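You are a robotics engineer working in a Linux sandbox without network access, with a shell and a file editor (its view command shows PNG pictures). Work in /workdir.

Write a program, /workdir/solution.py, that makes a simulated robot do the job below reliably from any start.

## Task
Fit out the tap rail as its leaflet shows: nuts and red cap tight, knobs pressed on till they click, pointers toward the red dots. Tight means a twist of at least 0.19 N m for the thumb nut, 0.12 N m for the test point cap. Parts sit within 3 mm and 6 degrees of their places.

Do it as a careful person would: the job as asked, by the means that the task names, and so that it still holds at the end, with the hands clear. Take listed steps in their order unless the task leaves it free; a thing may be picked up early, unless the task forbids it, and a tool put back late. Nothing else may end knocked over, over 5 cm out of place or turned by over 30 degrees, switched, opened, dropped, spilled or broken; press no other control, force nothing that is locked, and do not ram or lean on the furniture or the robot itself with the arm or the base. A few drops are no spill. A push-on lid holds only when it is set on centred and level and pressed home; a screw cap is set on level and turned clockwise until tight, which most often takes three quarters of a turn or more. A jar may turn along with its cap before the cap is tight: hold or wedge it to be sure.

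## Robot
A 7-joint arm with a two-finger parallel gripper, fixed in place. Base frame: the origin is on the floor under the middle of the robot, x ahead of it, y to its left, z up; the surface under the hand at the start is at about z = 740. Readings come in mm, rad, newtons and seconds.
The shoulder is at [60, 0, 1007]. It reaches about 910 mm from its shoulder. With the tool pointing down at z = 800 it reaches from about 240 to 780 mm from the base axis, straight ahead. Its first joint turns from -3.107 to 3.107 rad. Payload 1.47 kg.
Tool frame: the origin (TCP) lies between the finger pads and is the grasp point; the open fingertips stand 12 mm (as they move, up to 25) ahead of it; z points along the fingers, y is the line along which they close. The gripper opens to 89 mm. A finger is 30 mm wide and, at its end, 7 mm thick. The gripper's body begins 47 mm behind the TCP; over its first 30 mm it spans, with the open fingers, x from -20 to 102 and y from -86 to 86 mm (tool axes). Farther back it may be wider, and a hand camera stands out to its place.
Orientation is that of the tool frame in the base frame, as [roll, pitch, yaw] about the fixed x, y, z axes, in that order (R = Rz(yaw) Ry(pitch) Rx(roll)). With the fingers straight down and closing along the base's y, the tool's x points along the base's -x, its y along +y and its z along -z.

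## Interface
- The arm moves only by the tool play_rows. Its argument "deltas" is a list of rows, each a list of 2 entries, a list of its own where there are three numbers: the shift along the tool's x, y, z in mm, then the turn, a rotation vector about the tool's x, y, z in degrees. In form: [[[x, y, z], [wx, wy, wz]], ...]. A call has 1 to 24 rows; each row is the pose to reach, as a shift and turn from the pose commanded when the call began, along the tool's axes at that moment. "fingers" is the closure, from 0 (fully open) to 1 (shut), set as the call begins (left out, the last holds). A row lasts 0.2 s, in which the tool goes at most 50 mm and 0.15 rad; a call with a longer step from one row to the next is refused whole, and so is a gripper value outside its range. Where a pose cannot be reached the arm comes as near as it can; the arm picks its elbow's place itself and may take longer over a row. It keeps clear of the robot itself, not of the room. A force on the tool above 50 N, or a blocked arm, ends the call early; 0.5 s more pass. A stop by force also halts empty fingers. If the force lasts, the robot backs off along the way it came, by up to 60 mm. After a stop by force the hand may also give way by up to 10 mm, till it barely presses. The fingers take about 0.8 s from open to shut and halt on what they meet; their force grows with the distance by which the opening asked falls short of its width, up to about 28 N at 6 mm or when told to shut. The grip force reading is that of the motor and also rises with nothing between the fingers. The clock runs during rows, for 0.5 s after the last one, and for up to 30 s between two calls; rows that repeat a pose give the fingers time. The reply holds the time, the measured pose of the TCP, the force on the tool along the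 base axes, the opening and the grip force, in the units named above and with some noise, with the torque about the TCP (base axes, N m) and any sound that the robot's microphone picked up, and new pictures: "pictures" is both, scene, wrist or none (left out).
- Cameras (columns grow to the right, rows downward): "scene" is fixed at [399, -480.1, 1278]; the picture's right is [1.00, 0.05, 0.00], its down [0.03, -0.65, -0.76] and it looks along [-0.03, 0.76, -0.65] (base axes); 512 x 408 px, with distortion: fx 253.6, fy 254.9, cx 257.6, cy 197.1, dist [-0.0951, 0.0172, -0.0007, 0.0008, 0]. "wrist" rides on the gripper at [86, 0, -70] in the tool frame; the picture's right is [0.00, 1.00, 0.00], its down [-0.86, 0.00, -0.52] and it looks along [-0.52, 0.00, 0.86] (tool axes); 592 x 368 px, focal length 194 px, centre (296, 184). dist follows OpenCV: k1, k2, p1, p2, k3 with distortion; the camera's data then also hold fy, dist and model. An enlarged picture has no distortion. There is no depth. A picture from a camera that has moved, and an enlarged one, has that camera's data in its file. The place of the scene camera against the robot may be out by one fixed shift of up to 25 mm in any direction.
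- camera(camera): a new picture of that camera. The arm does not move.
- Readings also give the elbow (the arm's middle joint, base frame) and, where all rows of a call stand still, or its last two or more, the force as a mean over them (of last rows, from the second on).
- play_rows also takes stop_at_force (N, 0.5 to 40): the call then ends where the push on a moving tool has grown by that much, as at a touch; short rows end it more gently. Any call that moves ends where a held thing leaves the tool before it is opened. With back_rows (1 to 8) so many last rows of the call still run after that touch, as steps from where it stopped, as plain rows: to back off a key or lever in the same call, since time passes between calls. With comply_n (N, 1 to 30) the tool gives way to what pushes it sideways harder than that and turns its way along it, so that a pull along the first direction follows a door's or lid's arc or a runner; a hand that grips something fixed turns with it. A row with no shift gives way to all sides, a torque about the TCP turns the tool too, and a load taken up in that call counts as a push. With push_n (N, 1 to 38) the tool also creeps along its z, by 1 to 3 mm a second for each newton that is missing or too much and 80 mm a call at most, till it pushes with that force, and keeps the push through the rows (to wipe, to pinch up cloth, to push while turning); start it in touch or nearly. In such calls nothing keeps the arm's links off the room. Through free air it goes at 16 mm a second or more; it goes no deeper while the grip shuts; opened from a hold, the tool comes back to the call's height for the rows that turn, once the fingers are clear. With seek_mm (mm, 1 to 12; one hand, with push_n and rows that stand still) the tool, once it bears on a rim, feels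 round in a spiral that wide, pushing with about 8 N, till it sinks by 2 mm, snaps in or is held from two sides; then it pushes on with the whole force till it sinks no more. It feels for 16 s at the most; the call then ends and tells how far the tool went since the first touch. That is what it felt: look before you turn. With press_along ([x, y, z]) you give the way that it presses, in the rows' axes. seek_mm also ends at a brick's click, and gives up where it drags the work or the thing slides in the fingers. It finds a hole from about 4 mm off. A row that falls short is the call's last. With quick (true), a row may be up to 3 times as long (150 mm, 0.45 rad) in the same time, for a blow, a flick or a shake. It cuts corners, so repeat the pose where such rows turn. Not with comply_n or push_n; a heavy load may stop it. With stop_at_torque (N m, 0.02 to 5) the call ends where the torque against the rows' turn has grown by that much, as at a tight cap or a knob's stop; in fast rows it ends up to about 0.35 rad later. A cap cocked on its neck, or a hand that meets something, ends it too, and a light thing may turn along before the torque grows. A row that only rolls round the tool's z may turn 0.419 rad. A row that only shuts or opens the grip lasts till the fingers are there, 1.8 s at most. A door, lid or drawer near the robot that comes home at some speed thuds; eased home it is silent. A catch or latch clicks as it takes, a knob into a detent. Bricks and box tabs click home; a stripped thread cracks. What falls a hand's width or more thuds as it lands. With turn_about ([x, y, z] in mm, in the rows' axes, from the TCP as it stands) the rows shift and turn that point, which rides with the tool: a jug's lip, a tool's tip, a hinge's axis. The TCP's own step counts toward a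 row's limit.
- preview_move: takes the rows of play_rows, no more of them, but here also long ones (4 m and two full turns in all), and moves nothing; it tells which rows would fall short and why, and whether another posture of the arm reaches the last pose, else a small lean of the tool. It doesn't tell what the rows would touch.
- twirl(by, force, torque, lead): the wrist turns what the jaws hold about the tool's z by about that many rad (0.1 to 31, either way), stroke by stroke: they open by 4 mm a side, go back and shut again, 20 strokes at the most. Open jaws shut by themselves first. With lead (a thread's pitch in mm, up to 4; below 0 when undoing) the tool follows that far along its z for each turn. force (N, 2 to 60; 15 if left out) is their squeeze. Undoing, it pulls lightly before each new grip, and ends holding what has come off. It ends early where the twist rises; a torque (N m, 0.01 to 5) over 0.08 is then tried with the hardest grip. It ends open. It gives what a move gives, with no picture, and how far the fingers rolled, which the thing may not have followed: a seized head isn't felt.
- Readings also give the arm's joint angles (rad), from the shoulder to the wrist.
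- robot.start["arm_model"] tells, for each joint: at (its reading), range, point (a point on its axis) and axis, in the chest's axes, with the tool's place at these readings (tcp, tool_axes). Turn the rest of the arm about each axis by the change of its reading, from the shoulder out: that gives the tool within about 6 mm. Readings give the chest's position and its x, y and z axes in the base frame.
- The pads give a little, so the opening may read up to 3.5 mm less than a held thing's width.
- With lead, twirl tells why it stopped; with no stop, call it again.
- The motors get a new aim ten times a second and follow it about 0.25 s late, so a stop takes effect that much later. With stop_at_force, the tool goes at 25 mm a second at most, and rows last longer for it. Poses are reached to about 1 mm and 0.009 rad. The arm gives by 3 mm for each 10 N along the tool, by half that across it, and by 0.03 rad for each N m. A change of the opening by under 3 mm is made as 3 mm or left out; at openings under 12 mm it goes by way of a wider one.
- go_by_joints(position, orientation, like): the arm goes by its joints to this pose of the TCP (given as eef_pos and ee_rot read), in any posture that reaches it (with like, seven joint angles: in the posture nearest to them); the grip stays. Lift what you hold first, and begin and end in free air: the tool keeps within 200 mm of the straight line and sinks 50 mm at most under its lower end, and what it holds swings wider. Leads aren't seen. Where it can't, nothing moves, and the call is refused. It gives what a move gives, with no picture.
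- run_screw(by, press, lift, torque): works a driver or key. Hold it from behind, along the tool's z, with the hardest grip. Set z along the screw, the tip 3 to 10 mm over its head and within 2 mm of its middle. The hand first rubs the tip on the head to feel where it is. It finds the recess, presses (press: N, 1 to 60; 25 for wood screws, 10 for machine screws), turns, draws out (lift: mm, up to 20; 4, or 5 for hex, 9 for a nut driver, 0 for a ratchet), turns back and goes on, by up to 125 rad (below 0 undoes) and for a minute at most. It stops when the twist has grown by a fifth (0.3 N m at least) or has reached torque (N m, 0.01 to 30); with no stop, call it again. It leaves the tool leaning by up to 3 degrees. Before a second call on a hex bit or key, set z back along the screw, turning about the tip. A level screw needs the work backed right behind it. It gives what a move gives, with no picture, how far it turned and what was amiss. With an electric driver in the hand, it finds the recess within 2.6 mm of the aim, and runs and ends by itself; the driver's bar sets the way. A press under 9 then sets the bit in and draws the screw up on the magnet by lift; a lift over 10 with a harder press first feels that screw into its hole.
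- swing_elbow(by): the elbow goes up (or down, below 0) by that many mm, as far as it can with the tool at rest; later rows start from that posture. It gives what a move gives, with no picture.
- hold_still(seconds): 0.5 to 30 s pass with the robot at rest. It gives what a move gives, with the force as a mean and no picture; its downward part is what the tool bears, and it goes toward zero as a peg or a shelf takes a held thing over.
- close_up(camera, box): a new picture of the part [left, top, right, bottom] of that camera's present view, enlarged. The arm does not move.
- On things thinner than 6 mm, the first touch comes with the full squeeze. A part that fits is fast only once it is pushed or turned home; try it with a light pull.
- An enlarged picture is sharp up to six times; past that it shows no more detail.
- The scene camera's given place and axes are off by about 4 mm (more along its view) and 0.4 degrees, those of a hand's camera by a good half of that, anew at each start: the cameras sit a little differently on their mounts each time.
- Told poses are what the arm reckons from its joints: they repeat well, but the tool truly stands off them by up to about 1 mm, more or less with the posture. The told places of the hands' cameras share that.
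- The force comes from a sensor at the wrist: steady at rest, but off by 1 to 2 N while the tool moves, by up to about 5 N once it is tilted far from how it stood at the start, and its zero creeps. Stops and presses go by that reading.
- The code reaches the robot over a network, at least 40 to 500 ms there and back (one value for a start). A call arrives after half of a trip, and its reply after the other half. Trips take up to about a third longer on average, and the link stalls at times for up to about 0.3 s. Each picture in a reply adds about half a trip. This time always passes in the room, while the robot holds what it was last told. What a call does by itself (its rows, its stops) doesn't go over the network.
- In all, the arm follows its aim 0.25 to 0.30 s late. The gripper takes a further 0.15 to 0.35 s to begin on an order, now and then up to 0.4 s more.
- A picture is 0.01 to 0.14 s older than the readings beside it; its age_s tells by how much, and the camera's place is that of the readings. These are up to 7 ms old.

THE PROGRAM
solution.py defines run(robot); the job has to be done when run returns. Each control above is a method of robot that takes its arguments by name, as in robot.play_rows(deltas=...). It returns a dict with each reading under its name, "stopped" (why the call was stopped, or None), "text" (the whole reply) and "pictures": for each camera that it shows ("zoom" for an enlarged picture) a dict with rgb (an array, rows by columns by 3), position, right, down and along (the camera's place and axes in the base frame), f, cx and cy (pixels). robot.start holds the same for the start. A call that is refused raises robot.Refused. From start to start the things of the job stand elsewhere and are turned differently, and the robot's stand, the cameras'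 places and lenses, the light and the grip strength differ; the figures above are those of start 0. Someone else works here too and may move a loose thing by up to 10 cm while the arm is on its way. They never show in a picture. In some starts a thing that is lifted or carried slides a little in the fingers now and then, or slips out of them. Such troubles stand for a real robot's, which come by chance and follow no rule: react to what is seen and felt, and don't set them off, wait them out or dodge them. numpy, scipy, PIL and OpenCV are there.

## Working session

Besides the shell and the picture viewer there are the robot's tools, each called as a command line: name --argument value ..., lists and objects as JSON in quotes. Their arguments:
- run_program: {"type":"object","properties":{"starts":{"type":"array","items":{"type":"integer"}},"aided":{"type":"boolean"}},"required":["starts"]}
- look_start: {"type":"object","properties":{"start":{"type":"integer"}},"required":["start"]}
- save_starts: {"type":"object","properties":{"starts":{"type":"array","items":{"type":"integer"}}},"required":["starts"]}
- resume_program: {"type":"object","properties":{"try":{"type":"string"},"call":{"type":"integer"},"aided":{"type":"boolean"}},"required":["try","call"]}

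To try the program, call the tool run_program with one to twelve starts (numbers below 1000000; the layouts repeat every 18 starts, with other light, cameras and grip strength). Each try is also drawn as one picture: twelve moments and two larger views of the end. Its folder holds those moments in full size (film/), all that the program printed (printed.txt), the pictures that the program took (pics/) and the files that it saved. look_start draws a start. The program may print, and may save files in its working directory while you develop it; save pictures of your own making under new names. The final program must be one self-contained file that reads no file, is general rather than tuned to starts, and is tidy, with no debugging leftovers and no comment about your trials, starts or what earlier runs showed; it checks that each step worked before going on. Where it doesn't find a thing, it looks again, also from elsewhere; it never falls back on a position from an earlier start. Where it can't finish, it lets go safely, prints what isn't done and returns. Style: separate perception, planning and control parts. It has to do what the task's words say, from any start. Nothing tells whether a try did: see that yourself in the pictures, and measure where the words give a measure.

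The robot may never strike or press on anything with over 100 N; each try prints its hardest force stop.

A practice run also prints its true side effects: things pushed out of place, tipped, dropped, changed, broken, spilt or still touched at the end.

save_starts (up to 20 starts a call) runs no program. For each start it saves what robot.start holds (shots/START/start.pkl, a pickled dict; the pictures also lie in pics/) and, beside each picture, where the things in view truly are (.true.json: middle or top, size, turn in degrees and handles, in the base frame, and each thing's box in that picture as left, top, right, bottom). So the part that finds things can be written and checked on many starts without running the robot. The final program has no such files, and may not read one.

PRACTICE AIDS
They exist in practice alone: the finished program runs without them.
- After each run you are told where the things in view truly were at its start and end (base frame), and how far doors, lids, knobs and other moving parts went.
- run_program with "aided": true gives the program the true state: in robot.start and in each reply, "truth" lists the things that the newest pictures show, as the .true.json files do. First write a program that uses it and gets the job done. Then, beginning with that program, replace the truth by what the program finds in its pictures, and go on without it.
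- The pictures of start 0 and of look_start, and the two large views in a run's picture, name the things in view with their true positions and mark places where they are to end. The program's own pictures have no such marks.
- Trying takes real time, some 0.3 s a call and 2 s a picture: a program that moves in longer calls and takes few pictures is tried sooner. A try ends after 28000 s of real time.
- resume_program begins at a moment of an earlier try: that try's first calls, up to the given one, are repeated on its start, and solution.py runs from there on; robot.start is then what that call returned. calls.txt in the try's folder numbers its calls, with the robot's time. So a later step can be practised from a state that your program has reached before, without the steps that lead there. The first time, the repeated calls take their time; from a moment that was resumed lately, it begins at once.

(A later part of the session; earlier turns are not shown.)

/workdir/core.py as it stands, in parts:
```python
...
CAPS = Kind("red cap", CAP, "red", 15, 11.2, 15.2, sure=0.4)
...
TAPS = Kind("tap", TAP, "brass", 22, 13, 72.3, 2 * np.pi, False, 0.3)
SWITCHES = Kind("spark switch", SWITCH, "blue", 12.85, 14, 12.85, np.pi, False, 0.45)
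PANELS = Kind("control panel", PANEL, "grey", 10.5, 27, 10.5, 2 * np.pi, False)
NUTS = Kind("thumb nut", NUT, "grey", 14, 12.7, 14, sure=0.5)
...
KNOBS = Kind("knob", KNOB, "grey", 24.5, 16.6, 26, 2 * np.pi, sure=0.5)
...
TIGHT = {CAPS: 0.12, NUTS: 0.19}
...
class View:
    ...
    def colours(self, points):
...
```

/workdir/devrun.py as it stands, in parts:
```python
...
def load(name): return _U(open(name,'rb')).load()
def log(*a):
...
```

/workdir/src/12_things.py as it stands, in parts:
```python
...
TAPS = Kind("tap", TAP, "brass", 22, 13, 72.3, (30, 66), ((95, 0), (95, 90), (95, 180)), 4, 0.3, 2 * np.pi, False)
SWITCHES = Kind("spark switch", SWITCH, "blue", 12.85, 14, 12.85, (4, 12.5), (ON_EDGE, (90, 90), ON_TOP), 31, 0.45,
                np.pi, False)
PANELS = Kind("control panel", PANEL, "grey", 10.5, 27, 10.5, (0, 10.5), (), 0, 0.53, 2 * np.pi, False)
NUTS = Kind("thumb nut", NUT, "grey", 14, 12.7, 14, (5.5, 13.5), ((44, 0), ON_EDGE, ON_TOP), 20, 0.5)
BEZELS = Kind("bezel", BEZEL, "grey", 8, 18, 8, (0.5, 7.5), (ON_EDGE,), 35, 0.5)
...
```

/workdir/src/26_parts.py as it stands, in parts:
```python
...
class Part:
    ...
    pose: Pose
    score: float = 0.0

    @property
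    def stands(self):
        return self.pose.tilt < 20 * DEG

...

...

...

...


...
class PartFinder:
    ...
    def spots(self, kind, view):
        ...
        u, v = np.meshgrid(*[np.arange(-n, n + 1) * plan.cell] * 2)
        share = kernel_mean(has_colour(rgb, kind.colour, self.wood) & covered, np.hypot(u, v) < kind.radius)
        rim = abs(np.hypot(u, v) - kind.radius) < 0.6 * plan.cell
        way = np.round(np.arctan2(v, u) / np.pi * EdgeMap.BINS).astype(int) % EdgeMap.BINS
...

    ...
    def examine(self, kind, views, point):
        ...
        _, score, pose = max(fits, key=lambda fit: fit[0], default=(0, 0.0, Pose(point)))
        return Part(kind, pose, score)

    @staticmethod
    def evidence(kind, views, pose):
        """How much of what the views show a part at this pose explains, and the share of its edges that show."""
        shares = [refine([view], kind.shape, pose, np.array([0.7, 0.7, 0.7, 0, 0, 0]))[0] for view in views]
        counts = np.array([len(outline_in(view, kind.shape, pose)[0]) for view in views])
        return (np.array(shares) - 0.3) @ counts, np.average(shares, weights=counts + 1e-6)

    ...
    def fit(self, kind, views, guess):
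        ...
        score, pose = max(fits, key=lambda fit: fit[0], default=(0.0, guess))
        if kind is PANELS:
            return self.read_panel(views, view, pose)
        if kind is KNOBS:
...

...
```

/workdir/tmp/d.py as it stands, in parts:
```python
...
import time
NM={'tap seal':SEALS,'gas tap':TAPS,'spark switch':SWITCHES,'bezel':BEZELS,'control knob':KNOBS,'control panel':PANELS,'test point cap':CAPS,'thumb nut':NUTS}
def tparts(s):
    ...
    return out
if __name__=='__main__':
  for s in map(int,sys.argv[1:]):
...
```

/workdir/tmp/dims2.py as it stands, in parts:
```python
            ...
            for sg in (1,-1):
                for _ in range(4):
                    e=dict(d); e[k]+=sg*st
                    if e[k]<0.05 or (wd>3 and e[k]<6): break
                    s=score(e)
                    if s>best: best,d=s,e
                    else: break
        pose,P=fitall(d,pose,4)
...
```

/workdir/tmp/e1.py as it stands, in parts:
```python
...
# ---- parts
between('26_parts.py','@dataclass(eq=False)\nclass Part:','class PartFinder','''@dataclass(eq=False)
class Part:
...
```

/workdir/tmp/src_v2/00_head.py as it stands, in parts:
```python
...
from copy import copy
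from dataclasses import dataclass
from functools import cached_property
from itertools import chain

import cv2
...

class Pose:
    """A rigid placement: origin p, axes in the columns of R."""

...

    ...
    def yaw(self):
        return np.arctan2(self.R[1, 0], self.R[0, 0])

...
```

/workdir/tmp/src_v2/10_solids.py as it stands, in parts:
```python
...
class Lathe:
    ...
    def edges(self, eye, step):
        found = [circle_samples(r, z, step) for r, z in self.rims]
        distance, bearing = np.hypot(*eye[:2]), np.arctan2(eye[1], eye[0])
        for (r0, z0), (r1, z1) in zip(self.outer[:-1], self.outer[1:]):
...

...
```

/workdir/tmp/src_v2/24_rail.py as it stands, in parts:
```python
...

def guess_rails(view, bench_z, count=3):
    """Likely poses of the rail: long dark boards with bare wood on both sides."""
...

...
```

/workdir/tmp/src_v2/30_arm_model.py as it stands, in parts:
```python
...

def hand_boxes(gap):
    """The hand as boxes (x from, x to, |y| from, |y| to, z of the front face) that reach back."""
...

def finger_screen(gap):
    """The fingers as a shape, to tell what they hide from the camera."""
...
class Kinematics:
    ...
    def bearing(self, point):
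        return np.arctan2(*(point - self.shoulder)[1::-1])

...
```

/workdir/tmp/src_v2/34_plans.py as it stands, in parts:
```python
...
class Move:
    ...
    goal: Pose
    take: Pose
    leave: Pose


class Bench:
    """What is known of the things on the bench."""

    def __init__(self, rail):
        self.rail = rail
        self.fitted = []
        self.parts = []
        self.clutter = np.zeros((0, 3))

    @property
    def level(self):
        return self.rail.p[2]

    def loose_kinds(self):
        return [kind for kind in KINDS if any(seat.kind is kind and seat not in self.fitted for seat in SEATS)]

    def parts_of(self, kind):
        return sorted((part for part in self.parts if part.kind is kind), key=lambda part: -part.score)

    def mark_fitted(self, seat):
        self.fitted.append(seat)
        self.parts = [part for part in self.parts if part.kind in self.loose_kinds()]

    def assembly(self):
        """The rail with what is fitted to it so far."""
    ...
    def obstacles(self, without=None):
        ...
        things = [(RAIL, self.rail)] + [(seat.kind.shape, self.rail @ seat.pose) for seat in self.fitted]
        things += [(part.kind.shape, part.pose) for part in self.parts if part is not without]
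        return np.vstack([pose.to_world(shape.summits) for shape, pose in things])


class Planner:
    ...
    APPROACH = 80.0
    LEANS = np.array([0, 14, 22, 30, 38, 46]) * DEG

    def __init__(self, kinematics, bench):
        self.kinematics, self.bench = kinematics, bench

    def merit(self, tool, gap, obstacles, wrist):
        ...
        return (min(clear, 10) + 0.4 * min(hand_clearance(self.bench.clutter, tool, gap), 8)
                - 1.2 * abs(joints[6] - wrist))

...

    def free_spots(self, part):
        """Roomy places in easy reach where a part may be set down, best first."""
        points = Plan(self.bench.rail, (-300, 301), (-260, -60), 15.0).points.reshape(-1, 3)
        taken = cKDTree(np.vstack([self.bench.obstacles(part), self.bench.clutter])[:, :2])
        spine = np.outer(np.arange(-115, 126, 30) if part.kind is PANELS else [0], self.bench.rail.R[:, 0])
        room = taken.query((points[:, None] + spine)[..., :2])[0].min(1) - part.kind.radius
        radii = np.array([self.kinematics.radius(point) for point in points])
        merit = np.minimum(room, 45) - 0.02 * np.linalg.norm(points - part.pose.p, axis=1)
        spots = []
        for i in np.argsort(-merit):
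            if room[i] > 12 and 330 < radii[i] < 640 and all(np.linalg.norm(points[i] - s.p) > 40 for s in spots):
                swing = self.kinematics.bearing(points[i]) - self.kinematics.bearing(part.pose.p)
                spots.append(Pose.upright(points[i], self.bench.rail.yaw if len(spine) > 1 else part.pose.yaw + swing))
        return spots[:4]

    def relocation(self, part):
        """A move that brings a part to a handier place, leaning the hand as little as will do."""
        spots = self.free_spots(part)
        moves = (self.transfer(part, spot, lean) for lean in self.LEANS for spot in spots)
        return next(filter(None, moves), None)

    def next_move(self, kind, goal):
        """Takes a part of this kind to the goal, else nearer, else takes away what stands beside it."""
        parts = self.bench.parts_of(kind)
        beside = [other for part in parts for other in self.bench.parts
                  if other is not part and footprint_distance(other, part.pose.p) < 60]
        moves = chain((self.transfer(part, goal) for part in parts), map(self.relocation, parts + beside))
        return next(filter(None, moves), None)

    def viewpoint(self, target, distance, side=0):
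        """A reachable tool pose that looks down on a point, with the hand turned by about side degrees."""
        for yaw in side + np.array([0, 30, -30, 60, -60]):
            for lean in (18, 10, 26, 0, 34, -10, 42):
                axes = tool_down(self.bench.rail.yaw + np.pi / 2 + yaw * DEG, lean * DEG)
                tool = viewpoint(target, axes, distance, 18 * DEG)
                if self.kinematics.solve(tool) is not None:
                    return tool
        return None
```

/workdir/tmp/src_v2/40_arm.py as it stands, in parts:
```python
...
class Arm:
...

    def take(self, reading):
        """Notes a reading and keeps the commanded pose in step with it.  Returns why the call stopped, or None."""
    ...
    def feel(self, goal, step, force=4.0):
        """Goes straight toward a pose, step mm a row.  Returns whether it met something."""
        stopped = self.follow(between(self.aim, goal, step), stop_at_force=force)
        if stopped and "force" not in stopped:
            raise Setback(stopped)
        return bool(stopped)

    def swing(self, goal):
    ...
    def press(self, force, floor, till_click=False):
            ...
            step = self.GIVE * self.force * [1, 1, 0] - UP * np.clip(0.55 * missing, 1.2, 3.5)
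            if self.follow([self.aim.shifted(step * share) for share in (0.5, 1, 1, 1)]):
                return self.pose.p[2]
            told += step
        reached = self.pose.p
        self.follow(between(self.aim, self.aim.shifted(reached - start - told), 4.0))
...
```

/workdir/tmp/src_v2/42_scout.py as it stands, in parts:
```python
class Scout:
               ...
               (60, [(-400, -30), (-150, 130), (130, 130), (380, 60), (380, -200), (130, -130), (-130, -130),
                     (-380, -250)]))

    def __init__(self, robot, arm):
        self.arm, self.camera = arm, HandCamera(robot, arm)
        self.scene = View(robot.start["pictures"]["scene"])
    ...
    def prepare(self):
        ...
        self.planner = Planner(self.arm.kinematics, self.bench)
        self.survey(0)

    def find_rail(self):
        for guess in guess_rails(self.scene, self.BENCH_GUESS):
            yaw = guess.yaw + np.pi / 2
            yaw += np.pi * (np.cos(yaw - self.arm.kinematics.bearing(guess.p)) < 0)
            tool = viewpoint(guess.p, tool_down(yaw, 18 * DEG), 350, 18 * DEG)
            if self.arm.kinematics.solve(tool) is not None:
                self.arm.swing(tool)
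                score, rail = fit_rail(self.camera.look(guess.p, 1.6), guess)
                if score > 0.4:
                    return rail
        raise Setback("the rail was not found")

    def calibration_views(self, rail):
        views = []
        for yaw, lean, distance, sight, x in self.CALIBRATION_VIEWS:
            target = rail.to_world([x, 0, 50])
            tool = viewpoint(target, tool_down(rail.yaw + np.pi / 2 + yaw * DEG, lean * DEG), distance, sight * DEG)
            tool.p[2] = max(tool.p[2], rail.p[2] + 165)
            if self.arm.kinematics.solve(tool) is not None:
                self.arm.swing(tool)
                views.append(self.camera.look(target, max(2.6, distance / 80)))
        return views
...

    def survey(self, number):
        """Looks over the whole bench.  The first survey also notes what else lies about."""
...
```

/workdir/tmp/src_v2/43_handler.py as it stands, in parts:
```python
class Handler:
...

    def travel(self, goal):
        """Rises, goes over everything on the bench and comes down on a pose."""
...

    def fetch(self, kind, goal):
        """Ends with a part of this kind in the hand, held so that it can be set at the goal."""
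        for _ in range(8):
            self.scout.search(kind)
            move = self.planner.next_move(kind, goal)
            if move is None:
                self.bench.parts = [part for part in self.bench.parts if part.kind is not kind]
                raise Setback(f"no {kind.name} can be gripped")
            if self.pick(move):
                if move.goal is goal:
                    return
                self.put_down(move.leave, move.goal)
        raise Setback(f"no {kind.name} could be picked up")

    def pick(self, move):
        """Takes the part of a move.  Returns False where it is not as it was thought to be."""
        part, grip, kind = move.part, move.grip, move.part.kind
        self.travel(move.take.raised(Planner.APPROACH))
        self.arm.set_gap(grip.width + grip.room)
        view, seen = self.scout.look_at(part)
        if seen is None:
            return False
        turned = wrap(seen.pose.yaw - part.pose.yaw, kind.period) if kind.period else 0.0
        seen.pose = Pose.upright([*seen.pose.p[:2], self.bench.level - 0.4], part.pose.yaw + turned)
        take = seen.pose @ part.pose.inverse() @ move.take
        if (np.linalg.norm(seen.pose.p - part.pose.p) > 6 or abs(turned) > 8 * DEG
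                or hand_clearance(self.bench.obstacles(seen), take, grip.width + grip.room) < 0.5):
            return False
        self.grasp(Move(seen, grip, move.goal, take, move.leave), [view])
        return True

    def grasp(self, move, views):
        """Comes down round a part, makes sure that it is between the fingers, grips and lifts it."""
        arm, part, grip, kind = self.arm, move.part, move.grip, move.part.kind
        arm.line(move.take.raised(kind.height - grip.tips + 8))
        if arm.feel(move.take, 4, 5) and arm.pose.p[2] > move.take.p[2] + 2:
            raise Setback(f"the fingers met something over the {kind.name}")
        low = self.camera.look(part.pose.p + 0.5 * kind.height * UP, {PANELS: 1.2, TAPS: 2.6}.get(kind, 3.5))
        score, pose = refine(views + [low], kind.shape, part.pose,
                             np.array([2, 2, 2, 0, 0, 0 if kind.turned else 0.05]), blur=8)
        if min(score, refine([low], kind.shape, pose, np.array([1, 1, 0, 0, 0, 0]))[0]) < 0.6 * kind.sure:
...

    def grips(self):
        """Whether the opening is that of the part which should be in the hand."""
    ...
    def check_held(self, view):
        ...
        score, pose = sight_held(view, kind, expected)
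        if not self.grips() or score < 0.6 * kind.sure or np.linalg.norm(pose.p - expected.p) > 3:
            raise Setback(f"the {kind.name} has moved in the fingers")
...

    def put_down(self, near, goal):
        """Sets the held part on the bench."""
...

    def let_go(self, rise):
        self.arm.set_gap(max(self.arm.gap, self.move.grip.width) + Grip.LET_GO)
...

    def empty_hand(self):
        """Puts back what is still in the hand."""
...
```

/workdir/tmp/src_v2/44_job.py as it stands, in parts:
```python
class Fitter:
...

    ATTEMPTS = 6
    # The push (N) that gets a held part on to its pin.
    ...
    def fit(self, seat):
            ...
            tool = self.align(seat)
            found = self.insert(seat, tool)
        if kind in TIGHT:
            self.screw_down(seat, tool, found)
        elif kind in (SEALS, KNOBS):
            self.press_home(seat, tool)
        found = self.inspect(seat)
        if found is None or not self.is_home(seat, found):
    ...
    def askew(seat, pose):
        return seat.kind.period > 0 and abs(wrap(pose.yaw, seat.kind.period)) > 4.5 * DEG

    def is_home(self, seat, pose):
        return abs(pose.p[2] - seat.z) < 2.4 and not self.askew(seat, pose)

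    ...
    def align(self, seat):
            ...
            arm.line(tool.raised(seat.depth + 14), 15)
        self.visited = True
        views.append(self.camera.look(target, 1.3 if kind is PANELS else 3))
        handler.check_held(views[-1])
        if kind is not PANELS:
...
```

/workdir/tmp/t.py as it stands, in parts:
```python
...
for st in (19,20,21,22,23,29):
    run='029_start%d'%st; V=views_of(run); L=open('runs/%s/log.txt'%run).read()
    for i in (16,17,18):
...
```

```bash
cd /workdir; cat > tmp/e2.py <<'E'
from tmp.ed import *
sub('00_head.py','from dataclasses import dataclass\n','from dataclasses import dataclass, replace\n')
sub('00_head.py','from itertools import chain\n','from itertools import chain, product\n')
sub('00_head.py','''class Pose:''','''def bearing_of(vector):
    return np.arctan2(vector[1], vector[0])


class Pose:''')
sub('00_head.py','return np.arctan2(self.R[1, 0], self.R[0, 0])','return bearing_of(self.R[:, 0])')
sub('10_solids.py','np.hypot(*eye[:2]), np.arctan2(eye[1], eye[0])','np.hypot(*eye[:2]), bearing_of(eye)')
sub('30_arm_model.py','return np.arctan2(*(point - self.shoulder)[1::-1])','return bearing_of(point - self.shoulder)')
sub('30_arm_model.py','''def hand_boxes(gap):''','''def tip_corners(gap):
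    """The corners of the fingertips in the tool's frame: away from the camera, and toward it."""
    return np.array([(x, 0, tip_ahead(gap)) for x in (-15.0, 15.0)])


def hand_boxes(gap):''')
sub('30_arm_model.py','''def finger_screen(gap):''','''def blocks_sight(points, tool):
    """Whether any of these points on top of things stands between the hand's camera and the fingertips."""
    x, y, z = tool.to_local(points).T
    line = np.interp(x, [0, CAMERA_IN_TOOL[0]], [tip_ahead(30), CAMERA_IN_TOOL[2]])
    return ((x > 16) & (x < CAMERA_IN_TOOL[0] + 10) & (abs(y) < 15) & (z < line + 14)).any()


def finger_screen(gap):''')
sub('34_plans.py','''    take: Pose
    leave: Pose

''','''    take: Pose
    leave: Pose


def turning_hold(part, grip, axes, spin):
    """Where a hand with these axes best takes a part that is then turned by spin and set down again.

    Returns (merit, tool pose, how far the part has to fall when let go), or None.
    """
    kind, level = part.kind, part.summits[:, 2].min()
    band = part.pose.to_world(np.outer(np.arange(*kind.band, 0.5), UP))
    corners = tip_corners(grip.width) @ axes.T
    way = unit(np.cross(axes[:, 1], UP))
    along, high = (a.reshape(-1, 1) for a in np.meshgrid(np.arange(-32, 32.1, 0.5), [1.3, 2.5, 4, 6, 9]))
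    origins = band.mean(0) * [1, 1, 0] + along * way + (level + high) * UP - corners[corners[:, 2].argmin()]
    x, _, z = np.moveaxis((band - origins[:, None]) @ axes, -1, 0)
    depth = tip_ahead(grip.width) - z
    held = 0.5 * np.clip(np.minimum(15 - abs(x), np.minimum(depth, 33 - depth)) / 2, 0, 1).sum(1)
    tips_low = ((origins[:, None] + corners) @ spin[2]).min(1)
    fall = np.maximum((part.summits @ spin[2]).min() - tips_low + 1, 0)
    merit = np.where(held > 2.5, 3 * np.sqrt(np.minimum(held, 16)) - 0.6 * fall, -np.inf)
    for i in np.argsort(-merit)[:60]:
        tool = Pose(origins[i], axes)
        if np.isfinite(merit[i]) and (kind is not TAPS or hand_clearance(part.summits, tool, grip.width + 5) > 2):
            return merit[i], tool, fall[i]
    return None

''')
sub('34_plans.py','''        things += [(part.kind.shape, part.pose) for part in self.parts if part is not without]
        return np.vstack([pose.to_world(shape.summits) for shape, pose in things])
''','''        return np.vstack([pose.to_world(shape.summits) for shape, pose in things]
                         + [part.summits for part in self.parts if part is not without])
''')
sub('34_plans.py','''        self.clutter = np.zeros((0, 3))
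''','''        self.fallen = set()  # the kinds of which a part may have fallen over
        self.clutter = np.zeros((0, 3))
''')
sub('34_plans.py','''    LEANS = np.array([0, 14, 22, 30, 38, 46]) * DEG
''','''    LEANS = np.array([0, 14, 22, 30, 38, 46]) * DEG
    # As far as the hand can lean close to the bench, camera down and camera up.
    TURNING_LEANS = np.array([-32, -15, 0, 15, 30, 45, 60]) * DEG
''')
sub('34_plans.py','''                - 1.2 * abs(joints[6] - wrist))''','''                - 1.2 * abs(joints[6] - wrist) - 7 * blocks_sight(obstacles, tool))''')
between('34_plans.py','    def free_spots(self, part):',None,'''    def free_spots(self, part):
        """Roomy places in easy reach where a part may be set down, best first."""
        points = Plan(self.bench.rail, (-300, 301), (-260, -60), 15.0).points.reshape(-1, 3)
        taken = cKDTree(np.vstack([self.bench.obstacles(part), self.bench.clutter])[:, :2])
        spine = np.outer(np.arange(-115, 126, 30) if part.kind is PANELS else [0], self.bench.rail.R[:, 0])
        room = taken.query((points[:, None] + spine)[..., :2])[0].min(1) - part.kind.radius
        radii = np.array([self.kinematics.radius(point) for point in points])
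        merit = np.minimum(room, 45 if part.stands else 70) - 0.02 * np.linalg.norm(points - part.pose.p, axis=1)
        spots = []
        for i in np.argsort(-merit):
            if room[i] > 12 and 330 < radii[i] < 640 and all(np.linalg.norm(points[i] - s.p) > 40 for s in spots):
                swing = self.kinematics.bearing(points[i]) - self.kinematics.bearing(part.pose.p)
                spots.append(Pose.upright(points[i], self.bench.rail.yaw if len(spine) > 1 else part.pose.yaw + swing))
        return spots[:4]

    def relocation(self, part):
        """A move that makes a part handier: nearer to upright if it has fallen over, else to a better place."""
        if not part.stands:
            return self.turning(part, True) or self.turning(part, False)
        spots = self.free_spots(part)
        moves = (self.transfer(part, spot, lean) for lean in self.LEANS for spot in spots)
        return next(filter(None, moves), None)

    def turning_takes(self, part, upward):
        """The ways to take a fallen part, as (merit, grip, tool pose, the turn it is given, its fall), best first.

        The fingers close along a level hinge, and the hand leans about it.  That turns a part by a quarter
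        at most: one that lies on its top is laid on its edge first.
        """
        kind, tilt, obstacles = part.kind, part.pose.tilt, self.bench.obstacles(part)
        if tilt < 135 * DEG:
            hinges, wanted, spare = [unit(np.cross(part.pose.R[:, 2], UP))], tilt, kind.steady * DEG
        else:
            hinges = [heading(part.pose.yaw + a * DEG) for a in range(0, 180, 20 if kind.turned else 90)]
            wanted, spare = 92 * DEG, 8 * DEG
        takes = []
        for hinge, side, lean in product(hinges, (1, -1), self.TURNING_LEANS):
            angle = upward * abs(np.clip(lean + side * wanted, *self.TURNING_LEANS[[0, -1]]) - lean)
            if upward and wanted - angle > max(spare, wanted - 91 * DEG):
                continue
            width = np.ptp(part.summits @ hinge) if kind is SWITCHES else GRIPS[kind][0].width
            grip, spin = replace(GRIPS[kind][0], width=width), turn(hinge * angle)
            hold = turning_hold(part, grip, tool_down(bearing_of(side * hinge) + np.pi / 2, lean), spin)
            merit = hold and self.merit(hold[1], grip.width + grip.room, obstacles, 0.0)
            if merit is not None:
                takes.append((merit + 2 * hold[0] + 8 * angle - 2 * abs(lean), grip, hold[1], spin, hold[2]))
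        return sorted(takes, key=lambda take: -take[0])

    def turning(self, part, upward):
        """A move that lays a fallen part in a roomy place with its top toward the arm, turned upward or as it lay."""
        spots, obstacles = self.free_spots(part), self.bench.obstacles(part)
        for _, grip, take, spin, fall in self.turning_takes(part, upward)[:6]:
            moves = []
            for spot, yaw in product(spots, np.arange(0, 360, 20) * DEG):
                goal = at_rest(part.kind, turn(UP * yaw) @ spin @ part.pose.R, spot.p).raised(fall)
                leave = goal @ part.pose.inverse() @ take
                merit = self.merit(leave, grip.width + Grip.LET_GO, obstacles, 0.0)
                if merit is not None:
                    facing = goal.R[:, 2] @ heading(self.kinematics.bearing(spot.p))
                    moves.append((merit - (1 if upward else 5) * facing, Move(part, grip, goal, take, leave)))
            if moves:
                return max(moves, key=lambda move: move[0])[1]
        return None

    def next_move(self, kind, goal):
        """Takes a part of this kind to the goal, else makes one handier, else takes away what stands beside it."""
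        parts = sorted(self.bench.parts_of(kind), key=lambda part: not part.stands)
        beside = [other for part in parts for other in self.bench.parts
                  if other is not part and other.distance(part.middle) < 60]
        moves = chain((self.transfer(part, goal) for part in parts if part.stands),
                      map(self.relocation, parts + beside))
        return next(filter(None, moves), None)

    def viewpoint(self, target, distance, side=0, slant=0):
        """A reachable tool pose that looks down on a point, turned by about side and slanting by slant degrees."""
        for yaw in side + np.array([0, 30, -30, 60, -60]):
            for lean in np.array([18, 10, 26, 0, 34, -10, 42]) - slant:
                axes = tool_down(self.bench.rail.yaw + np.pi / 2 + yaw * DEG, lean * DEG)
                tool = viewpoint(target, axes, distance, 18 * DEG)
                if self.kinematics.solve(tool) is not None:
                    return tool
        return None


''')
# ---- arm
sub('40_arm.py','''    def take(self, reading):''','''    @staticmethod
    def only_slipped(stopped):
        """Whether a call was stopped by no more than a change in the grip, as when a soft part gives."""
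        return "left the tool" in (stopped or "")

    def take(self, reading):''')
sub('40_arm.py','''        stopped = self.follow(between(self.aim, goal, step), stop_at_force=force)
        if stopped and "force" not in stopped:
            raise Setback(stopped)
        return bool(stopped)
''','''        for _ in range(4):
            stopped = self.follow(between(self.aim, goal, step), stop_at_force=force)
            if not self.only_slipped(stopped):
                break
        return bool(stopped)
''')
sub('40_arm.py','''            if self.follow([self.aim.shifted(step * share) for share in (0.5, 1, 1, 1)]):
                return self.pose.p[2]
            told += step
''','''            stopped = self.follow([self.aim.shifted(step * share) for share in (0.5, 1, 1, 1)])
            if stopped and not self.only_slipped(stopped):
                return self.pose.p[2]
            start, told = (self.pose.p, np.zeros(3)) if stopped else (start, told + step)
''')
# ---- scout
sub('42_scout.py','''                     (-380, -250)]))
''','''                     (-380, -250)]))
    # Turn and slant of the hand (degrees) for the looks at a part that may have fallen over.
    ALL_ROUND = ((0, 0), (0, 35), (-110, 35), (110, 35))
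''')
sub('42_scout.py','''        self.survey(0)

    def find_rail(self):''','''        views = self.survey(0)
        self.bench.clutter = self.finder.clutter(views, self.bench.parts)

    def find_rail(self):''')
between('42_scout.py','    def find_rail(self):','    def calibration_views','''    def find_rail(self):
        """Looks from above wherever the scene picture, or the last look, shows something like the rail."""
        kinematics = self.arm.kinematics
        guesses, visited = guess_rails(self.scene, self.BENCH_GUESS, 5), []
        while guesses and len(visited) < 8:
            guess = guesses.pop(0)
            yaw = guess.yaw + np.pi / 2
            yaw += np.pi * (np.cos(yaw - kinematics.bearing(guess.p)) < 0)
            tool = viewpoint(guess.p, tool_down(yaw, 18 * DEG), 350, 18 * DEG)
            if (not 350 < kinematics.radius(guess.p) < 720 or kinematics.solve(tool) is None
                    or any(np.linalg.norm(guess.p - place) < 35 for place in visited)):
                continue
            self.arm.swing(tool)
            visited.append(guess.p)
            score, rail = fit_rail(self.camera.look(guess.p, 1.6), guess)
            if score > 0.4:
                return rail
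            guesses = guess_rails(self.camera.look(guess.p, 1.0), self.BENCH_GUESS, 1) + guesses
        raise Setback("the rail was not found")

''')
between('42_scout.py','    def survey(self, number):',None,'''    def look_down(self, target, zoom, side=0, slant=0):
        """A view of a point from high over the bench, or None where the arm cannot get there."""
        tool = self.planner.viewpoint(target, 340, side, slant)
        if tool is None:
            return None
        self.rise()
        self.arm.swing(tool)
        view = self.camera.look(target, zoom)
        view.screens.append((self.bench.assembly(), self.bench.rail))
        return view

    def survey(self, number):
        """Looks over the whole bench for standing parts.  Returns the views."""
        side, places = self.SURVEYS[number]
        views = list(filter(None, (self.look_down(self.bench.rail.to_world([x, y, 0]), 1.8, side) for x, y in places)))
        self.wood = wood_tint(views)
        self.bench.parts = self.finder.update(self.bench.parts, self.bench.loose_kinds(), views)
        return views

    def examine(self, kind, point):
        """Looks at a place from all sides.  Returns whether a part of this kind is there, whichever way up."""
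        point = np.r_[point[:2], self.bench.level - 0.4]
        views = list(filter(None, (self.look_down(point + kind.core, 5, *way) for way in self.ALL_ROUND)))
        part = self.finder.examine(kind, views, point) if views else Part(kind, Pose())
        if part.score > kind.sure:
            self.bench.parts = [part] + [other for other in self.bench.parts if not (
                other.kind is kind and other.overlaps(part) or np.linalg.norm(other.middle - part.middle) < 10)]
        return part.score > kind.sure

    def examine_oddities(self, kind, views, near=None):
        """Examines what stands out in the views, the likeliest first, till a part of this kind is found."""
        oddities = [oddity for view in views for oddity in self.finder.oddities(kind, view, self.bench.parts)]
        oddities.sort(key=lambda odd: -odd[0] + (0 if near is None else np.linalg.norm(odd[1] - near) / 400))
        tried = []
        for _, point in oddities:
            if len(tried) < 4 and all(np.linalg.norm(point - other) > 12 for other in tried):
                tried.append(point)
                if self.examine(kind, point):
                    return

    def recover(self, kind, point):
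        """Looks for a part that was dropped or tipped over near a point."""
        self.bench.fallen.add(kind)
        point = np.r_[point[:2], self.bench.level]
        view = self.look_down(point, 1.8)
        if view is not None and kind is PANELS:
            self.bench.parts = self.finder.update(self.bench.parts, [kind], [view])
        elif view is not None:
            self.examine_oddities(kind, [view], point)

    def search(self, kind):
        """Looks again, and from elsewhere, till a part of this kind is known and it is sure which way up it is."""
        for number in range(len(self.SURVEYS)):
            if not self.bench.parts_of(kind):
                views = self.survey(number)
                if not self.bench.parts_of(kind) and kind.rests:
                    self.examine_oddities(kind, views)
        if not self.bench.parts_of(kind):
            raise Setback(f"no {kind.name} was found")
        for part in self.bench.parts_of(kind) if kind in self.bench.fallen and kind.rests else ():
            if not part.examined:
                self.examine(kind, part.middle)

    def look_at(self, part):
        """Looks at a part from close by.  Returns the view, and the part as it is now or None."""
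        kind, bench = part.kind, self.bench
        view = self.camera.look(part.middle, 1.2 if kind is PANELS else 2.4)
        if part.stands:
            bench.parts = self.finder.update(bench.parts, [k for k in bench.loose_kinds() if k is not PANELS], [view])
        else:
            score, pose = refine([view], kind.shape, part.pose, np.array([2, 2, 0, 0, 0, 0.05]), blur=6)
            bench.parts += [Part(kind, pose, score, True)] * int(score > 0.8 * kind.sure)
        if part in bench.parts:
            bench.parts.remove(part)
        return view, next((new for new in bench.parts_of(kind)
                           if new.stands == part.stands and part.overlaps(new)), None)


''')
sub('26_parts.py','''    score: float = 0.0

    @property
    def stands''','''    score: float = 0.0
    examined: bool = False  # whether it was seen from all sides

    @property
    def stands''')
sub('26_parts.py','''        return Part(kind, pose, score)

    @staticmethod
    def evidence''','''        return Part(kind, pose, score, True)

    @staticmethod
    def evidence''')
sub('24_rail.py','def guess_rails(view, bench_z, count=3):','def guess_rails(view, bench_z, count):')
# ---- handler
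between('43_handler.py','    def travel(self, goal):','    def fetch(','''    def hang(self, tool):
        """How far the fingers, or what they hold, reach below the TCP."""
        points = tip_corners(self.arm.gap)
        if self.move is not None:
            points = np.vstack([points, self.in_hand.to_world(self.move.part.kind.shape.summits)])
        return -(points @ tool.R[2]).min()

    def travel(self, goal):
        """Rises, goes over everything on the bench and comes down on a pose."""
        arm, kinematics = self.arm, self.arm.kinematics
        if self.move is None and max(abs(arm.joints[[2, 4]])) > 0.7:
            self.scout.rise()
            arm.swing(kinematics.above(goal, arm.aim.p[2]))
        height = self.bench.level + self.CRUISE + max(self.hang(arm.aim), self.hang(goal))
        up, over = kinematics.above(arm.aim, height), kinematics.above(goal, height)
        joints = kinematics.solve(over)
        if joints is None:
            raise Setback("a pose is out of reach")
        arm.go(between(arm.aim, up, 30) + kinematics.sweep(up, arm.joints, over, joints) + between(over, goal, 30))

''')
between('43_handler.py','    def fetch(','    def grips(','''    def fetch(self, kind, goal):
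        """Ends with a part of this kind in the hand, held so that it can be set at the goal."""
        for _ in range(10):
            self.scout.search(kind)
            move = self.planner.next_move(kind, goal)
            if move is None:
                self.bench.parts = [part for part in self.bench.parts if part.kind is not kind]
                raise Setback(f"no {kind.name} can be gripped")
            if self.pick(move):
                if move.goal is goal:
                    return
                self.put_down(move.leave)
        raise Setback(f"no {kind.name} could be picked up")

    def pick(self, move):
        """Takes the part of a move.  Returns False where it is not as it was thought to be."""
        part, grip, kind = move.part, move.grip, move.part.kind
        self.travel(move.take.raised(Planner.APPROACH))
        self.arm.set_gap(grip.width + grip.room)
        self.arm.zero_force()
        view, seen = self.scout.look_at(part)
        if seen is None:
            return False
        period = kind.period if part.stands else 2 * np.pi
        turned = wrap(rotvec_of(seen.pose.R @ part.pose.R.T)[2], period) if period else 0.0
        height = self.bench.level - 0.4 if part.stands else part.pose.p[2]
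        seen.pose = Pose([*seen.pose.p[:2], height], turn(UP * turned) @ part.pose.R)
        take = seen.pose @ part.pose.inverse() @ move.take
        if (np.linalg.norm(seen.pose.p - part.pose.p) > 6 or abs(turned) > 8 * DEG
                or hand_clearance(self.bench.obstacles(seen), take, grip.width + grip.room) < 0.5):
            return False
        self.grasp(replace(move, part=seen, take=take), [view])
        return True

    def grasp(self, move, views):
        """Comes down round a part, makes sure that it is between the fingers, grips and lifts it."""
        arm, part, grip, kind = self.arm, move.part, move.grip, move.part.kind
        arm.line(move.take.raised(part.summits[:, 2].max() + 10 + self.hang(move.take) - move.take.p[2]))
        if arm.feel(move.take, 4, 5) and arm.pose.p[2] > move.take.p[2] + 2:
            self.bench.fallen.add(kind)
            raise Setback(f"the fingers met something over the {kind.name}")
        pose = self.see_between_fingers(part, views)
        arm.set_gap(grip.ask)
        arm.rest(2)
        self.bench.parts = [other for other in self.bench.parts if other is not part]
        self.move, self.in_hand = move, grip.rolled @ arm.pose.inverse() @ pose
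        self.in_hand.p[1] = 0.0
        if not self.grips():
            self.let_go(0)
            self.scout.recover(kind, part.middle)
            raise Setback(f"the fingers did not close on the {kind.name} as they should")
        arm.line(move.take.raised(Planner.APPROACH), 15)

    def see_between_fingers(self, part, views):
        """The pose of the part that the open fingers stand round, as far as the camera can see it."""
        kind = part.kind
        low = self.camera.look(part.middle, {PANELS: 1.2, TAPS: 2.6}.get(kind, 3.5))
        if views and not self.scout.finder.in_sight(part.middle, low):
            return part.pose
        slack = np.array([2, 2, 2, 0, 0, 0 if kind.turned and part.stands else 0.05])
        score, pose = refine(views + [low], kind.shape, part.pose, slack, blur=8)
        if min(score, refine([low], kind.shape, pose, np.array([1, 1, 0, 0, 0, 0]))[0]) < 0.6 * kind.sure:
            raise Setback(f"the {kind.name} is not between the fingers")
        return pose

''')
sub('43_handler.py','np.linalg.norm(pose.p - expected.p) > 3:','np.linalg.norm(pose.p - expected.p) > 1.8:')
between('43_handler.py','    def put_down(','    def let_go(','''    def put_down(self, tool):
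        """Sets the held part on the bench, with the tool at about this pose."""
        arm, part = self.arm, self.move.part
        self.travel(tool.raised(40))
        arm.zero_force()
        arm.feel(tool.raised(8), 5, 3) or arm.feel(tool.raised(-3), 1.2, 3)
        if arm.pose.p[2] > tool.p[2] + 8:
            raise Setback("the place for setting a part down is taken")
        placed = Part(part.kind, arm.pose @ self.in_hand, 1.0)
        self.let_go(placed.summits[:, 2].max() - self.bench.level + 15)
        if part.stands:
            self.bench.parts.append(replace(placed, pose=Pose.upright(placed.pose.p, placed.pose.yaw)))
        else:
            self.scout.recover(part.kind, placed.middle)

''')
between('43_handler.py','    def empty_hand(',None,'''    def holds_something(self):
        """Whether anything is left in the hand.  Round a soft part the fingers would not close, so it is looked for."""
        grip, kind = self.move.grip, self.move.part.kind
        self.arm.rest(8)
        if not grip.ask:
            return self.arm.gap > 0.5 * grip.width
        points = (self.arm.pose @ self.in_hand).to_world(kind.shape.summits)
        view = self.camera.look(points.mean(0), 3)
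        return has_colour(view.colours(points), kind.colour, self.scout.wood).mean() > 0.25

    def empty_hand(self):
        """Puts back what is still in the hand, or looks for what has fallen out of it."""
        move = self.move
        if move is None:
            return
        if not self.holds_something():
            self.let_go(0)
            self.scout.recover(move.part.kind, self.arm.pose.p)
        elif move.part.summits[:, 2].min() < self.bench.level + 5 and not move.grip.roll:
            self.put_down(move.take)
        else:
            spots = self.planner.free_spots(move.part)
            if not spots:
                raise Setback("there is no room to set a part down")
            self.put_down(spots[0] @ move.part.pose.inverse() @ move.take @ move.grip.rolled.inverse())


''')
# ---- job
sub('44_job.py','ATTEMPTS = 6','ATTEMPTS = 8')
sub('44_job.py','''            found = self.insert(seat, tool)
        if kind in TIGHT:''','''            found = self.insert(seat, tool)
            if kind is KNOBS:
                found = self.inspect(seat)
                if found is None or self.askew(seat, found):
                    raise Setback("it does not point to its dot")
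        if kind in TIGHT:''')
sub('44_job.py','> 4.5 * DEG','> 4 * DEG')
sub('44_job.py','''        return abs(pose.p[2] - seat.z) < 2.4 and not self.askew(seat, pose)''','''        """Whether a part shows in its place.  A twist or a click has told more than a picture can."""
        allowed = 3.6 if seat.kind in (CAPS, NUTS, KNOBS) else 2.4
        return abs(pose.p[2] - seat.z) < allowed and not self.askew(seat, pose)''')
sub('44_job.py','''        if kind is PANELS:
            handler.travel(tool.raised(seat.depth + 20))''','''        self.visited = True
        if kind is PANELS:
            handler.travel(tool.raised(seat.depth + 20))''')
sub('44_job.py','''        self.visited = True
        views.append(self.camera.look(target, 1.3''','''        views.append(self.camera.look(target, 1.3''')
E
./py tmp/e2.py; tail -c 200 src/30_arm_model.py; ./mkexp; grep -n "overlap(\|footprint_distance\|pointer_of\|pointer_turn" core.py devrun.py
```

```text
 this far from the camera, at the angle sight from the tool's z."""
    line = np.array([-np.sin(sight), 0, np.cos(sight)])
    return Pose(target - axes @ (CAMERA_IN_TOOL + distance * line), axes)
```

```bash
cd /workdir; cat > tmp/surv.py <<'E'
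from tmp.pv import *
import re,time,collections
NAMES={'tap seal':SEALS,'gas tap':TAPS,'spark switch':SWITCHES,'bezel':BEZELS,'control panel':PANELS,'control knob':KNOBS,'thumb nut':NUTS,'test point cap':CAPS}
def truth(s):
    out=[]
    for k in (s%18,s%18+18):
        for c in ('scene','wrist'):
            for t in json.load(open('shots/%d/pics/000_%s.true.json'%(k,c)))['things']:
                if t['name'] in NAMES and all(np.linalg.norm(np.array(t['centre'])-o[1])>5 for o in out): out.append((NAMES[t['name']],np.array(t['centre'])))
    return out
if __name__=='__main__':
  for run in sys.argv[1:]:
    s=int(run.split('start')[1]); V=views_of(run); L=open('runs/%s/log.txt'%run).read()
    n0=int(re.search(r'SEAT 0 .* call (\d+)',L).group(1)); F=fitter_of(run,0)
    views=[V[n] for n in V if n<=n0][-6:]
    for v in views: v.camera=v.tool@F.camera.mount
    t=time.time(); f=PartFinder(F.bench.rail,RAIL,wood_tint(views)); parts=f.find(KINDS,views)
    T=truth(s)
    miss=[(k.name,c[:2]) for k,c in T if not any(p.kind is k and np.linalg.norm((p.middle-c)[:2])<20 for p in parts)]
    extra=[(p.kind.name,round(p.score,2),p.middle[:2]) for p in parts if not any(p.kind is k and np.linalg.norm((p.middle-c)[:2])<20 for k,c in T)]
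    print(run,len(T),len(parts),'%.0fs'%(time.time()-t),'miss',miss,'extra',extra,'nuts',[round(p.score,2) for p in parts if p.kind is NUTS],flush=True)
E
R=$(ls -d runs/02[89]* | grep -v 27 | xargs -n1 basename); ./py tmp/surv.py $(echo $R | cut -d' ' -f1-7) > tmp/o1.txt & ./py tmp/surv.py $(echo $R | cut -d' ' -f8-) > tmp/o2.txt; wait; cat tmp/o1.txt tmp/o2.txt
```

```text
028_start14 16 19 24s miss [] extra [('thumb nut', np.float64(0.79), array([607.73, 230.41])), ('thumb nut', np.float64(0.74), array([543.84, 225.33])), ('red cap', np.float64(0.73), array([542.68,   1.16]))] nuts [np.float64(0.79), np.float64(0.74)]
028_start17 16 19 24s miss [] extra [('thumb nut', np.float64(0.81), array([778.63, -45.59])), ('red cap', np.float64(0.73), array([403.64, 108.83])), ('thumb nut', np.float64(0.72), array([556.31, 318.51]))] nuts [np.float64(0.81), np.float64(0.72)]
029_start18 16 19 27s miss [] extra [('thumb nut', np.float64(0.78), array([630.82, 260.28])), ('red cap', np.float64(0.69), array([474.8 , 264.15])), ('thumb nut', np.float64(0.64), array([360.91, 297.34]))] nuts [np.float64(0.78), np.float64(0.64)]
029_start19 16 19 26s miss [] extra [('thumb nut', np.float64(0.77), array([338.95, 144.98])), ('red cap', np.float64(0.71), array([427.13, 327.64])), ('thumb nut', np.float64(0.66), array([370.77,  60.37]))] nuts [np.float64(0.77), np.float64(0.66)]
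029_start20 17 19 28s miss [] extra [('thumb nut', np.float64(0.79), array([ 207.08, -413.62])), ('red cap', np.float64(0.68), array([ 359.24, -484.68]))] nuts [np.float64(0.83), np.float64(0.79)]
029_start21 17 19 31s miss [] extra [('thumb nut', np.float64(0.77), array([417.82, 323.9 ])), ('red cap', np.float64(0.75), array([483.73, 314.35]))] nuts [np.float64(0.84), np.float64(0.77)]
029_start22 16 19 28s miss [] extra [('thumb nut', np.float64(0.83), array([ 197.7 , -412.75])), ('thumb nut', np.float64(0.81), array([ 213.64, -294.78])), ('red cap', np.float64(0.79), array([ 106.15, -470.21]))] nuts [np.float64(0.83), np.float64(0.81)]
029_start23 18 18 25s miss [('thumb nut', array([ 383., -707.]))] extra [('red cap', np.float64(0.65), array([ 163.84, -458.42]))] nuts [np.float64(0.73)]
029_start24 16 19 28s miss [] extra [('thumb nut', np.float64(0.8), array([ 565.43, -114.06])), ('red cap', np.float64(0.76), array([384.65, 227.66])), ('thumb nut', np.float64(0.68), array([549.69, 248.58]))] nuts [np.float64(0.8), np.float64(0.68)]
029_start25 16 19 25s miss [] extra [('red cap', np.float64(0.78), array([516.46,  77.6 ])), ('thumb nut', np.float64(0.77), array([414.65, 143.7 ])), ('thumb nut', np.float64(0.73), array([453.41,   5.18]))] nuts [np.float64(0.77), np.float64(0.73)]
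029_start26 16 18 27s miss [] extra [('thumb nut', np.float64(0.76), array([478.33,  65.32])), ('red cap', np.float64(0.66), array([762.35, 289.01]))] nuts [np.float64(0.76)]
029_start28 16 19 34s miss [] extra [('thumb nut', np.float64(0.83), array([464.58,  97.76])), ('thumb nut', np.float64(0.8), array([470.22, 166.89])), ('red cap', np.float64(0.57), array([675.91, 356.83]))] nuts [np.float64(0.83), np.float64(0.8)]
029_start29 16 19 30s miss [] extra [('thumb nut', np.float64(0.81), array([492.3 , 257.71])), ('thumb nut', np.float64(0.76), array([604.75, 434.69])), ('red cap', np.float64(0.61), array([738.74, 289.53]))] nuts [np.float64(0.81), np.float64(0.76)]
```

```bash
cd /workdir; cat > tmp/e3.py <<'E'
from tmp.ed import *
sub('26_parts.py','''        share = kernel_mean(has_colour(rgb, kind.colour, self.wood) & covered, np.hypot(u, v) < kind.radius)
''','''        likeness = has_colour(rgb, kind.colour, self.wood) * 1.0
        if kind in (NUTS, BEZELS):  # bright metal may mirror the bench
            likeness += 0.75 * has_colour(rgb, "wood", self.wood)
        share = kernel_mean(likeness * covered, np.hypot(u, v) < kind.radius)
''')
E
./py tmp/e3.py; ./mkexp; sed -i "s/'miss',miss,'extra',extra,'nuts',\[round(p.score,2) for p in parts if p.kind is NUTS\]/'miss',miss,[k.name[:3]+' '+' '.join('%.2f'%p.score for p in parts if p.kind is k) for k in (NUTS,BEZELS,KNOBS)]/" tmp/surv.py
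R=$(ls -d runs/02[89]* | grep -v 27 | xargs -n1 basename); ./py tmp/surv.py $(echo $R | cut -d' ' -f1-7) > tmp/o1.txt & ./py tmp/surv.py $(echo $R | cut -d' ' -f8-) > tmp/o2.txt; wait; cat tmp/o1.txt tmp/o2.txt
```

```text
028_start14 16 20 29s miss [] ['thu 0.79 0.74 0.50', 'bez 0.82 0.82 0.81', 'kno 0.80 0.77 0.76']
028_start17 16 20 26s miss [] ['thu 0.81 0.72 0.51', 'bez 0.78 0.78 0.76', 'kno 0.85 0.83 0.80']
029_start18 16 20 28s miss [] ['thu 0.78 0.64 0.50', 'bez 0.82 0.81 0.79', 'kno 0.88 0.87 0.80']
029_start19 16 20 29s miss [] ['thu 0.77 0.66 0.54', 'bez 0.84 0.78 0.77', 'kno 0.74 0.72 0.69']
029_start20 17 20 27s miss [] ['thu 0.83 0.78 0.62', 'bez 0.85 0.79 0.78', 'kno 0.89 0.82 0.72']
029_start21 17 20 30s miss [] ['thu 0.84 0.77 0.64', 'bez 0.82 0.81 0.75', 'kno 0.94 0.91 0.79']
029_start22 16 19 29s miss [] ['thu 0.83 0.81', 'bez 0.80 0.79 0.74', 'kno 0.73 0.72 0.62']
029_start23 18 20 31s miss [] ['thu 0.73 0.63 0.62', 'bez 0.87 0.84 0.75', 'kno 0.85 0.81 0.75']
029_start24 16 19 27s miss [] ['thu 0.80 0.68', 'bez 0.83 0.83 0.80', 'kno 0.69 0.67 0.62']
029_start25 16 19 23s miss [] ['thu 0.77 0.73', 'bez 0.84 0.80 0.74', 'kno 0.82 0.74 0.71']
029_start26 16 19 25s miss [] ['thu 0.76 0.75', 'bez 0.78 0.76 0.74', 'kno 0.87 0.84 0.77']
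029_start28 16 20 30s miss [] ['thu 0.83 0.80 0.58', 'bez 0.82 0.78 0.77', 'kno 0.73 0.68 0.65']
029_start29 16 19 28s miss [] ['thu 0.81 0.76', 'bez 0.87 0.80 0.75', 'kno 0.79 0.72 0.71']
```

```bash
cd /workdir; cat > tmp/plan.py <<'E'
from tmp.pv import *
import time
rng=np.random.default_rng(1)
for run,i in (('029_start20',0),('029_start21',4)):
  F=fitter_of(run,i); B=F.bench; P=F.planner; B.fallen=set()
  for kind in KINDS:
    for tilt,roll in kind.rests:
        if not B.parts_of(kind): continue
        old=B.parts_of(kind)[rng.integers(len(B.parts_of(kind)))]; B.parts.remove(old)
        p=Part(kind,at_rest(kind,turn(UP*rng.uniform(0,6.3))@turn([0,tilt*DEG,0])@turn(UP*roll*DEG),old.pose.p),1); B.parts.append(p)
        t=time.time(); m=P.relocation(p)
        def lean(T): return np.degrees(np.arctan2(T.R[2,0],-T.R[2,2]))
        if m is None: print(kind.name,tilt,roll,'NONE')
        else:
            inh=m.take.inverse()@p.pose; band=inh.to_world(np.outer(kind.band,UP))
            print(kind.name,tilt,roll,'%.1fs'%(time.time()-t),'r %.0f'%P.kinematics.radius(p.middle),'lean %.0f -> %.0f'%(lean(m.take),lean(m.leave)),'tilt after %.0f'%(m.goal.tilt/DEG),'fall %.1f'%(m.goal.to_world(kind.shape.summits)[:,2].min()-B.level),'band x',band[:,0],'depth',tip_ahead(m.grip.width)-band[:,2],'j',P.kinematics.solve(m.take)[4:],P.kinematics.solve(m.leave)[4:])
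        B.parts.remove(p); B.parts.append(old)
E
./py tmp/plan.py
```

```text
red cap 90 0 0.6s r 570 lean 30 -> -32 tilt after 28 fall 0.3 band x [ 5.09 -6.17] depth [0.3 6.8] j [ 0.89  0.66 -1.97] [0.   1.48 0.  ]
red cap 180 0 0.5s r 570 lean -32 -> 60 tilt after 88 fall 0.4 band x [-4.13  2.76] depth [ 3.26 -7.77] j [-0.88  0.74 -1.08] [-0.41  1.69  2.84]
seal 90 0 0.5s r 519 lean 0 -> 60 tilt after 30 fall 0.0 band x [-12.75  -5.75] depth [3. 3.] j [ 0.    0.65 -0.77] [-0.51  1.59  2.8 ]
tap 95 0 0.6s r 582 lean 60 -> -32 tilt after 3 fall 0.0 band x [ -0.62 -21.27] depth [-5.19 24.3 ] j [-2.38  0.74  2.84] [-0.02  1.28 -0.02]
tap 95 90 0.6s r 662 lean 0 -> -0 tilt after 95 fall 0.0 band x [-29.18   6.68] depth [9.56 6.42] j [0.   1.11 0.06] [-0.    0.38  2.82]
tap 95 180 0.8s r 368 lean -32 -> 60 tilt after 3 fall 0.0 band x [-11.16  20.92] depth [-4.71 11.63] j [1.56 0.43 0.76] [ 0.79  1.38 -2.73]
spark switch 90 0 0.5s r 493 lean -32 -> 58 tilt after 0 fall 0.4 band x [-11.1   -3.89] depth [0.26 4.76] j [-0.68  0.95 -0.79] [-0.71  1.37  2.77]
spark switch 90 90 0.4s r 493 lean -32 -> 58 tilt after 0 fall 3.9 band x [-6.81  0.4 ] depth [-0.01  4.5 ] j [0.08 1.48 0.12] [-0.73  1.36  2.77]
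spark switch 180 0 0.6s r 709 lean -32 -> 60 tilt after 88 fall 7.2 band x [5.49 9.99] depth [ 2.96 -4.25] j [-0.82  0.6  -1.62] [-0.66  1.4   2.82]
thumb nut 44 0 0.7s r 439 lean 0 -> 44 tilt after 0 fall 0.0 band x [-12.6   -7.05] depth [3.17 8.92] j [0.   0.54 0.08] [-1.16  0.86  2.6 ]
thumb nut 90 0 0.8s r 501 lean -15 -> 60 tilt after 15 fall 0.0 band x [-12.2   -4.47] depth [2.03 4.1 ] j [0.53 0.43 1.7 ] [ 1.12  1.22 -2.6 ]
thumb nut 180 0 0.6s r 501 lean 60 -> -32 tilt after 88 fall 3.7 band x [ -8.76 -15.69] depth [ 3.6 -0.4] j [-1.21  1.17  2.61] [0.05 1.22 0.06]
bezel 90 0 0.6s r 421 lean 0 -> 60 tilt after 30 fall 0.0 band x [-12.75  -5.75] depth [9.5 9.5] j [-0.    0.49 -2.85] [-0.71  1.4   2.79]
knob 90 0 0.5s r 493 lean -15 -> 60 tilt after 15 fall 0.0 band x [-12.43   9.79] depth [0.93 6.89] j [0.32 0.21 2.57] [-0.79  1.37  2.74]
knob 180 0 0.6s r 647 lean -32 -> 60 tilt after 88 fall 0.0 band x [-4.61  7.58] depth [13.45 -6.05] j [-0.82  0.75 -1.29] [-0.49  1.53  2.86]
tap 95 0 0.6s r 713 lean -32 -> 60 tilt after 3 fall 0.0 band x [-11.16  20.92] depth [-4.71 11.63] j [-0.9   0.45 -1.68] [ 0.8   1.58 -2.5 ]
tap 95 90 0.7s r 324 lean -32 -> 60 tilt after 3 fall 0.0 band x [-16.3   15.78] depth [-6.87  9.47] j [0.35 1.06 0.35] [ 0.88  1.41 -2.59]
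tap 95 180 0.6s r 713 lean -32 -> 60 tilt after 3 fall 0.0 band x [-11.16  20.92] depth [-4.71 11.63] j [0.81 0.67 1.51] [ 0.73  1.68 -2.5 ]
spark switch 90 0 0.5s r 661 lean -15 -> 60 tilt after 15 fall 0.0 band x [-11.99  -3.78] depth [6.07 8.27] j [-0.34  0.88 -1.54] [ 0.76  1.61 -2.53]
spark switch 90 90 0.7s r 574 lean -15 -> 60 tilt after 15 fall 0.0 band x [-11.44  -3.23] depth [2.08 4.28] j [-0.3   0.94 -0.98] [-0.61  1.43  2.83]
spark switch 180 0 0.6s r 661 lean -32 -> 60 tilt after 88 fall 7.2 band x [5.49 9.99] depth [ 2.96 -4.25] j [-0.68  0.99 -1.19] [-0.61  1.44  2.82]
thumb nut 44 0 0.6s r 483 lean 0 -> 44 tilt after 0 fall 0.0 band x [-12.6   -7.05] depth [3.17 8.92] j [0.   0.6  0.01] [ 1.33  0.74 -2.38]
thumb nut 90 0 0.6s r 502 lean -15 -> 60 tilt after 15 fall 0.0 band x [-12.2   -4.47] depth [2.03 4.1 ] j [0.28 0.87 0.77] [-0.64  1.42  2.82]
thumb nut 180 0 0.7s r 483 lean 60 -> -32 tilt after 88 fall 3.7 band x [ -8.76 -15.69] depth [ 3.6 -0.4] j [ 1.29  1.12 -2.65] [-0.07  1.37 -0.09]
bezel 90 0 1.0s r 342 lean -15 -> 60 tilt after 15 fall 0.0 band x [-12.81  -6.05] depth [2.38 4.19] j [0.02 0.81 0.04] [-0.55  1.47  2.84]
knob 90 0 0.9s r 711 lean -15 -> 60 tilt after 15 fall 0.0 band x [-12.43   9.79] depth [0.93 6.89] j [0.19 0.67 2.54] [-0.62  1.45  2.82]
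knob 180 0 1.2s r 711 lean -32 -> 60 tilt after 88 fall 0.0 band x [-4.61  7.58] depth [13.45 -6.05] j [-0.66  1.03 -1.35] [-0.55  1.48  2.84]
```

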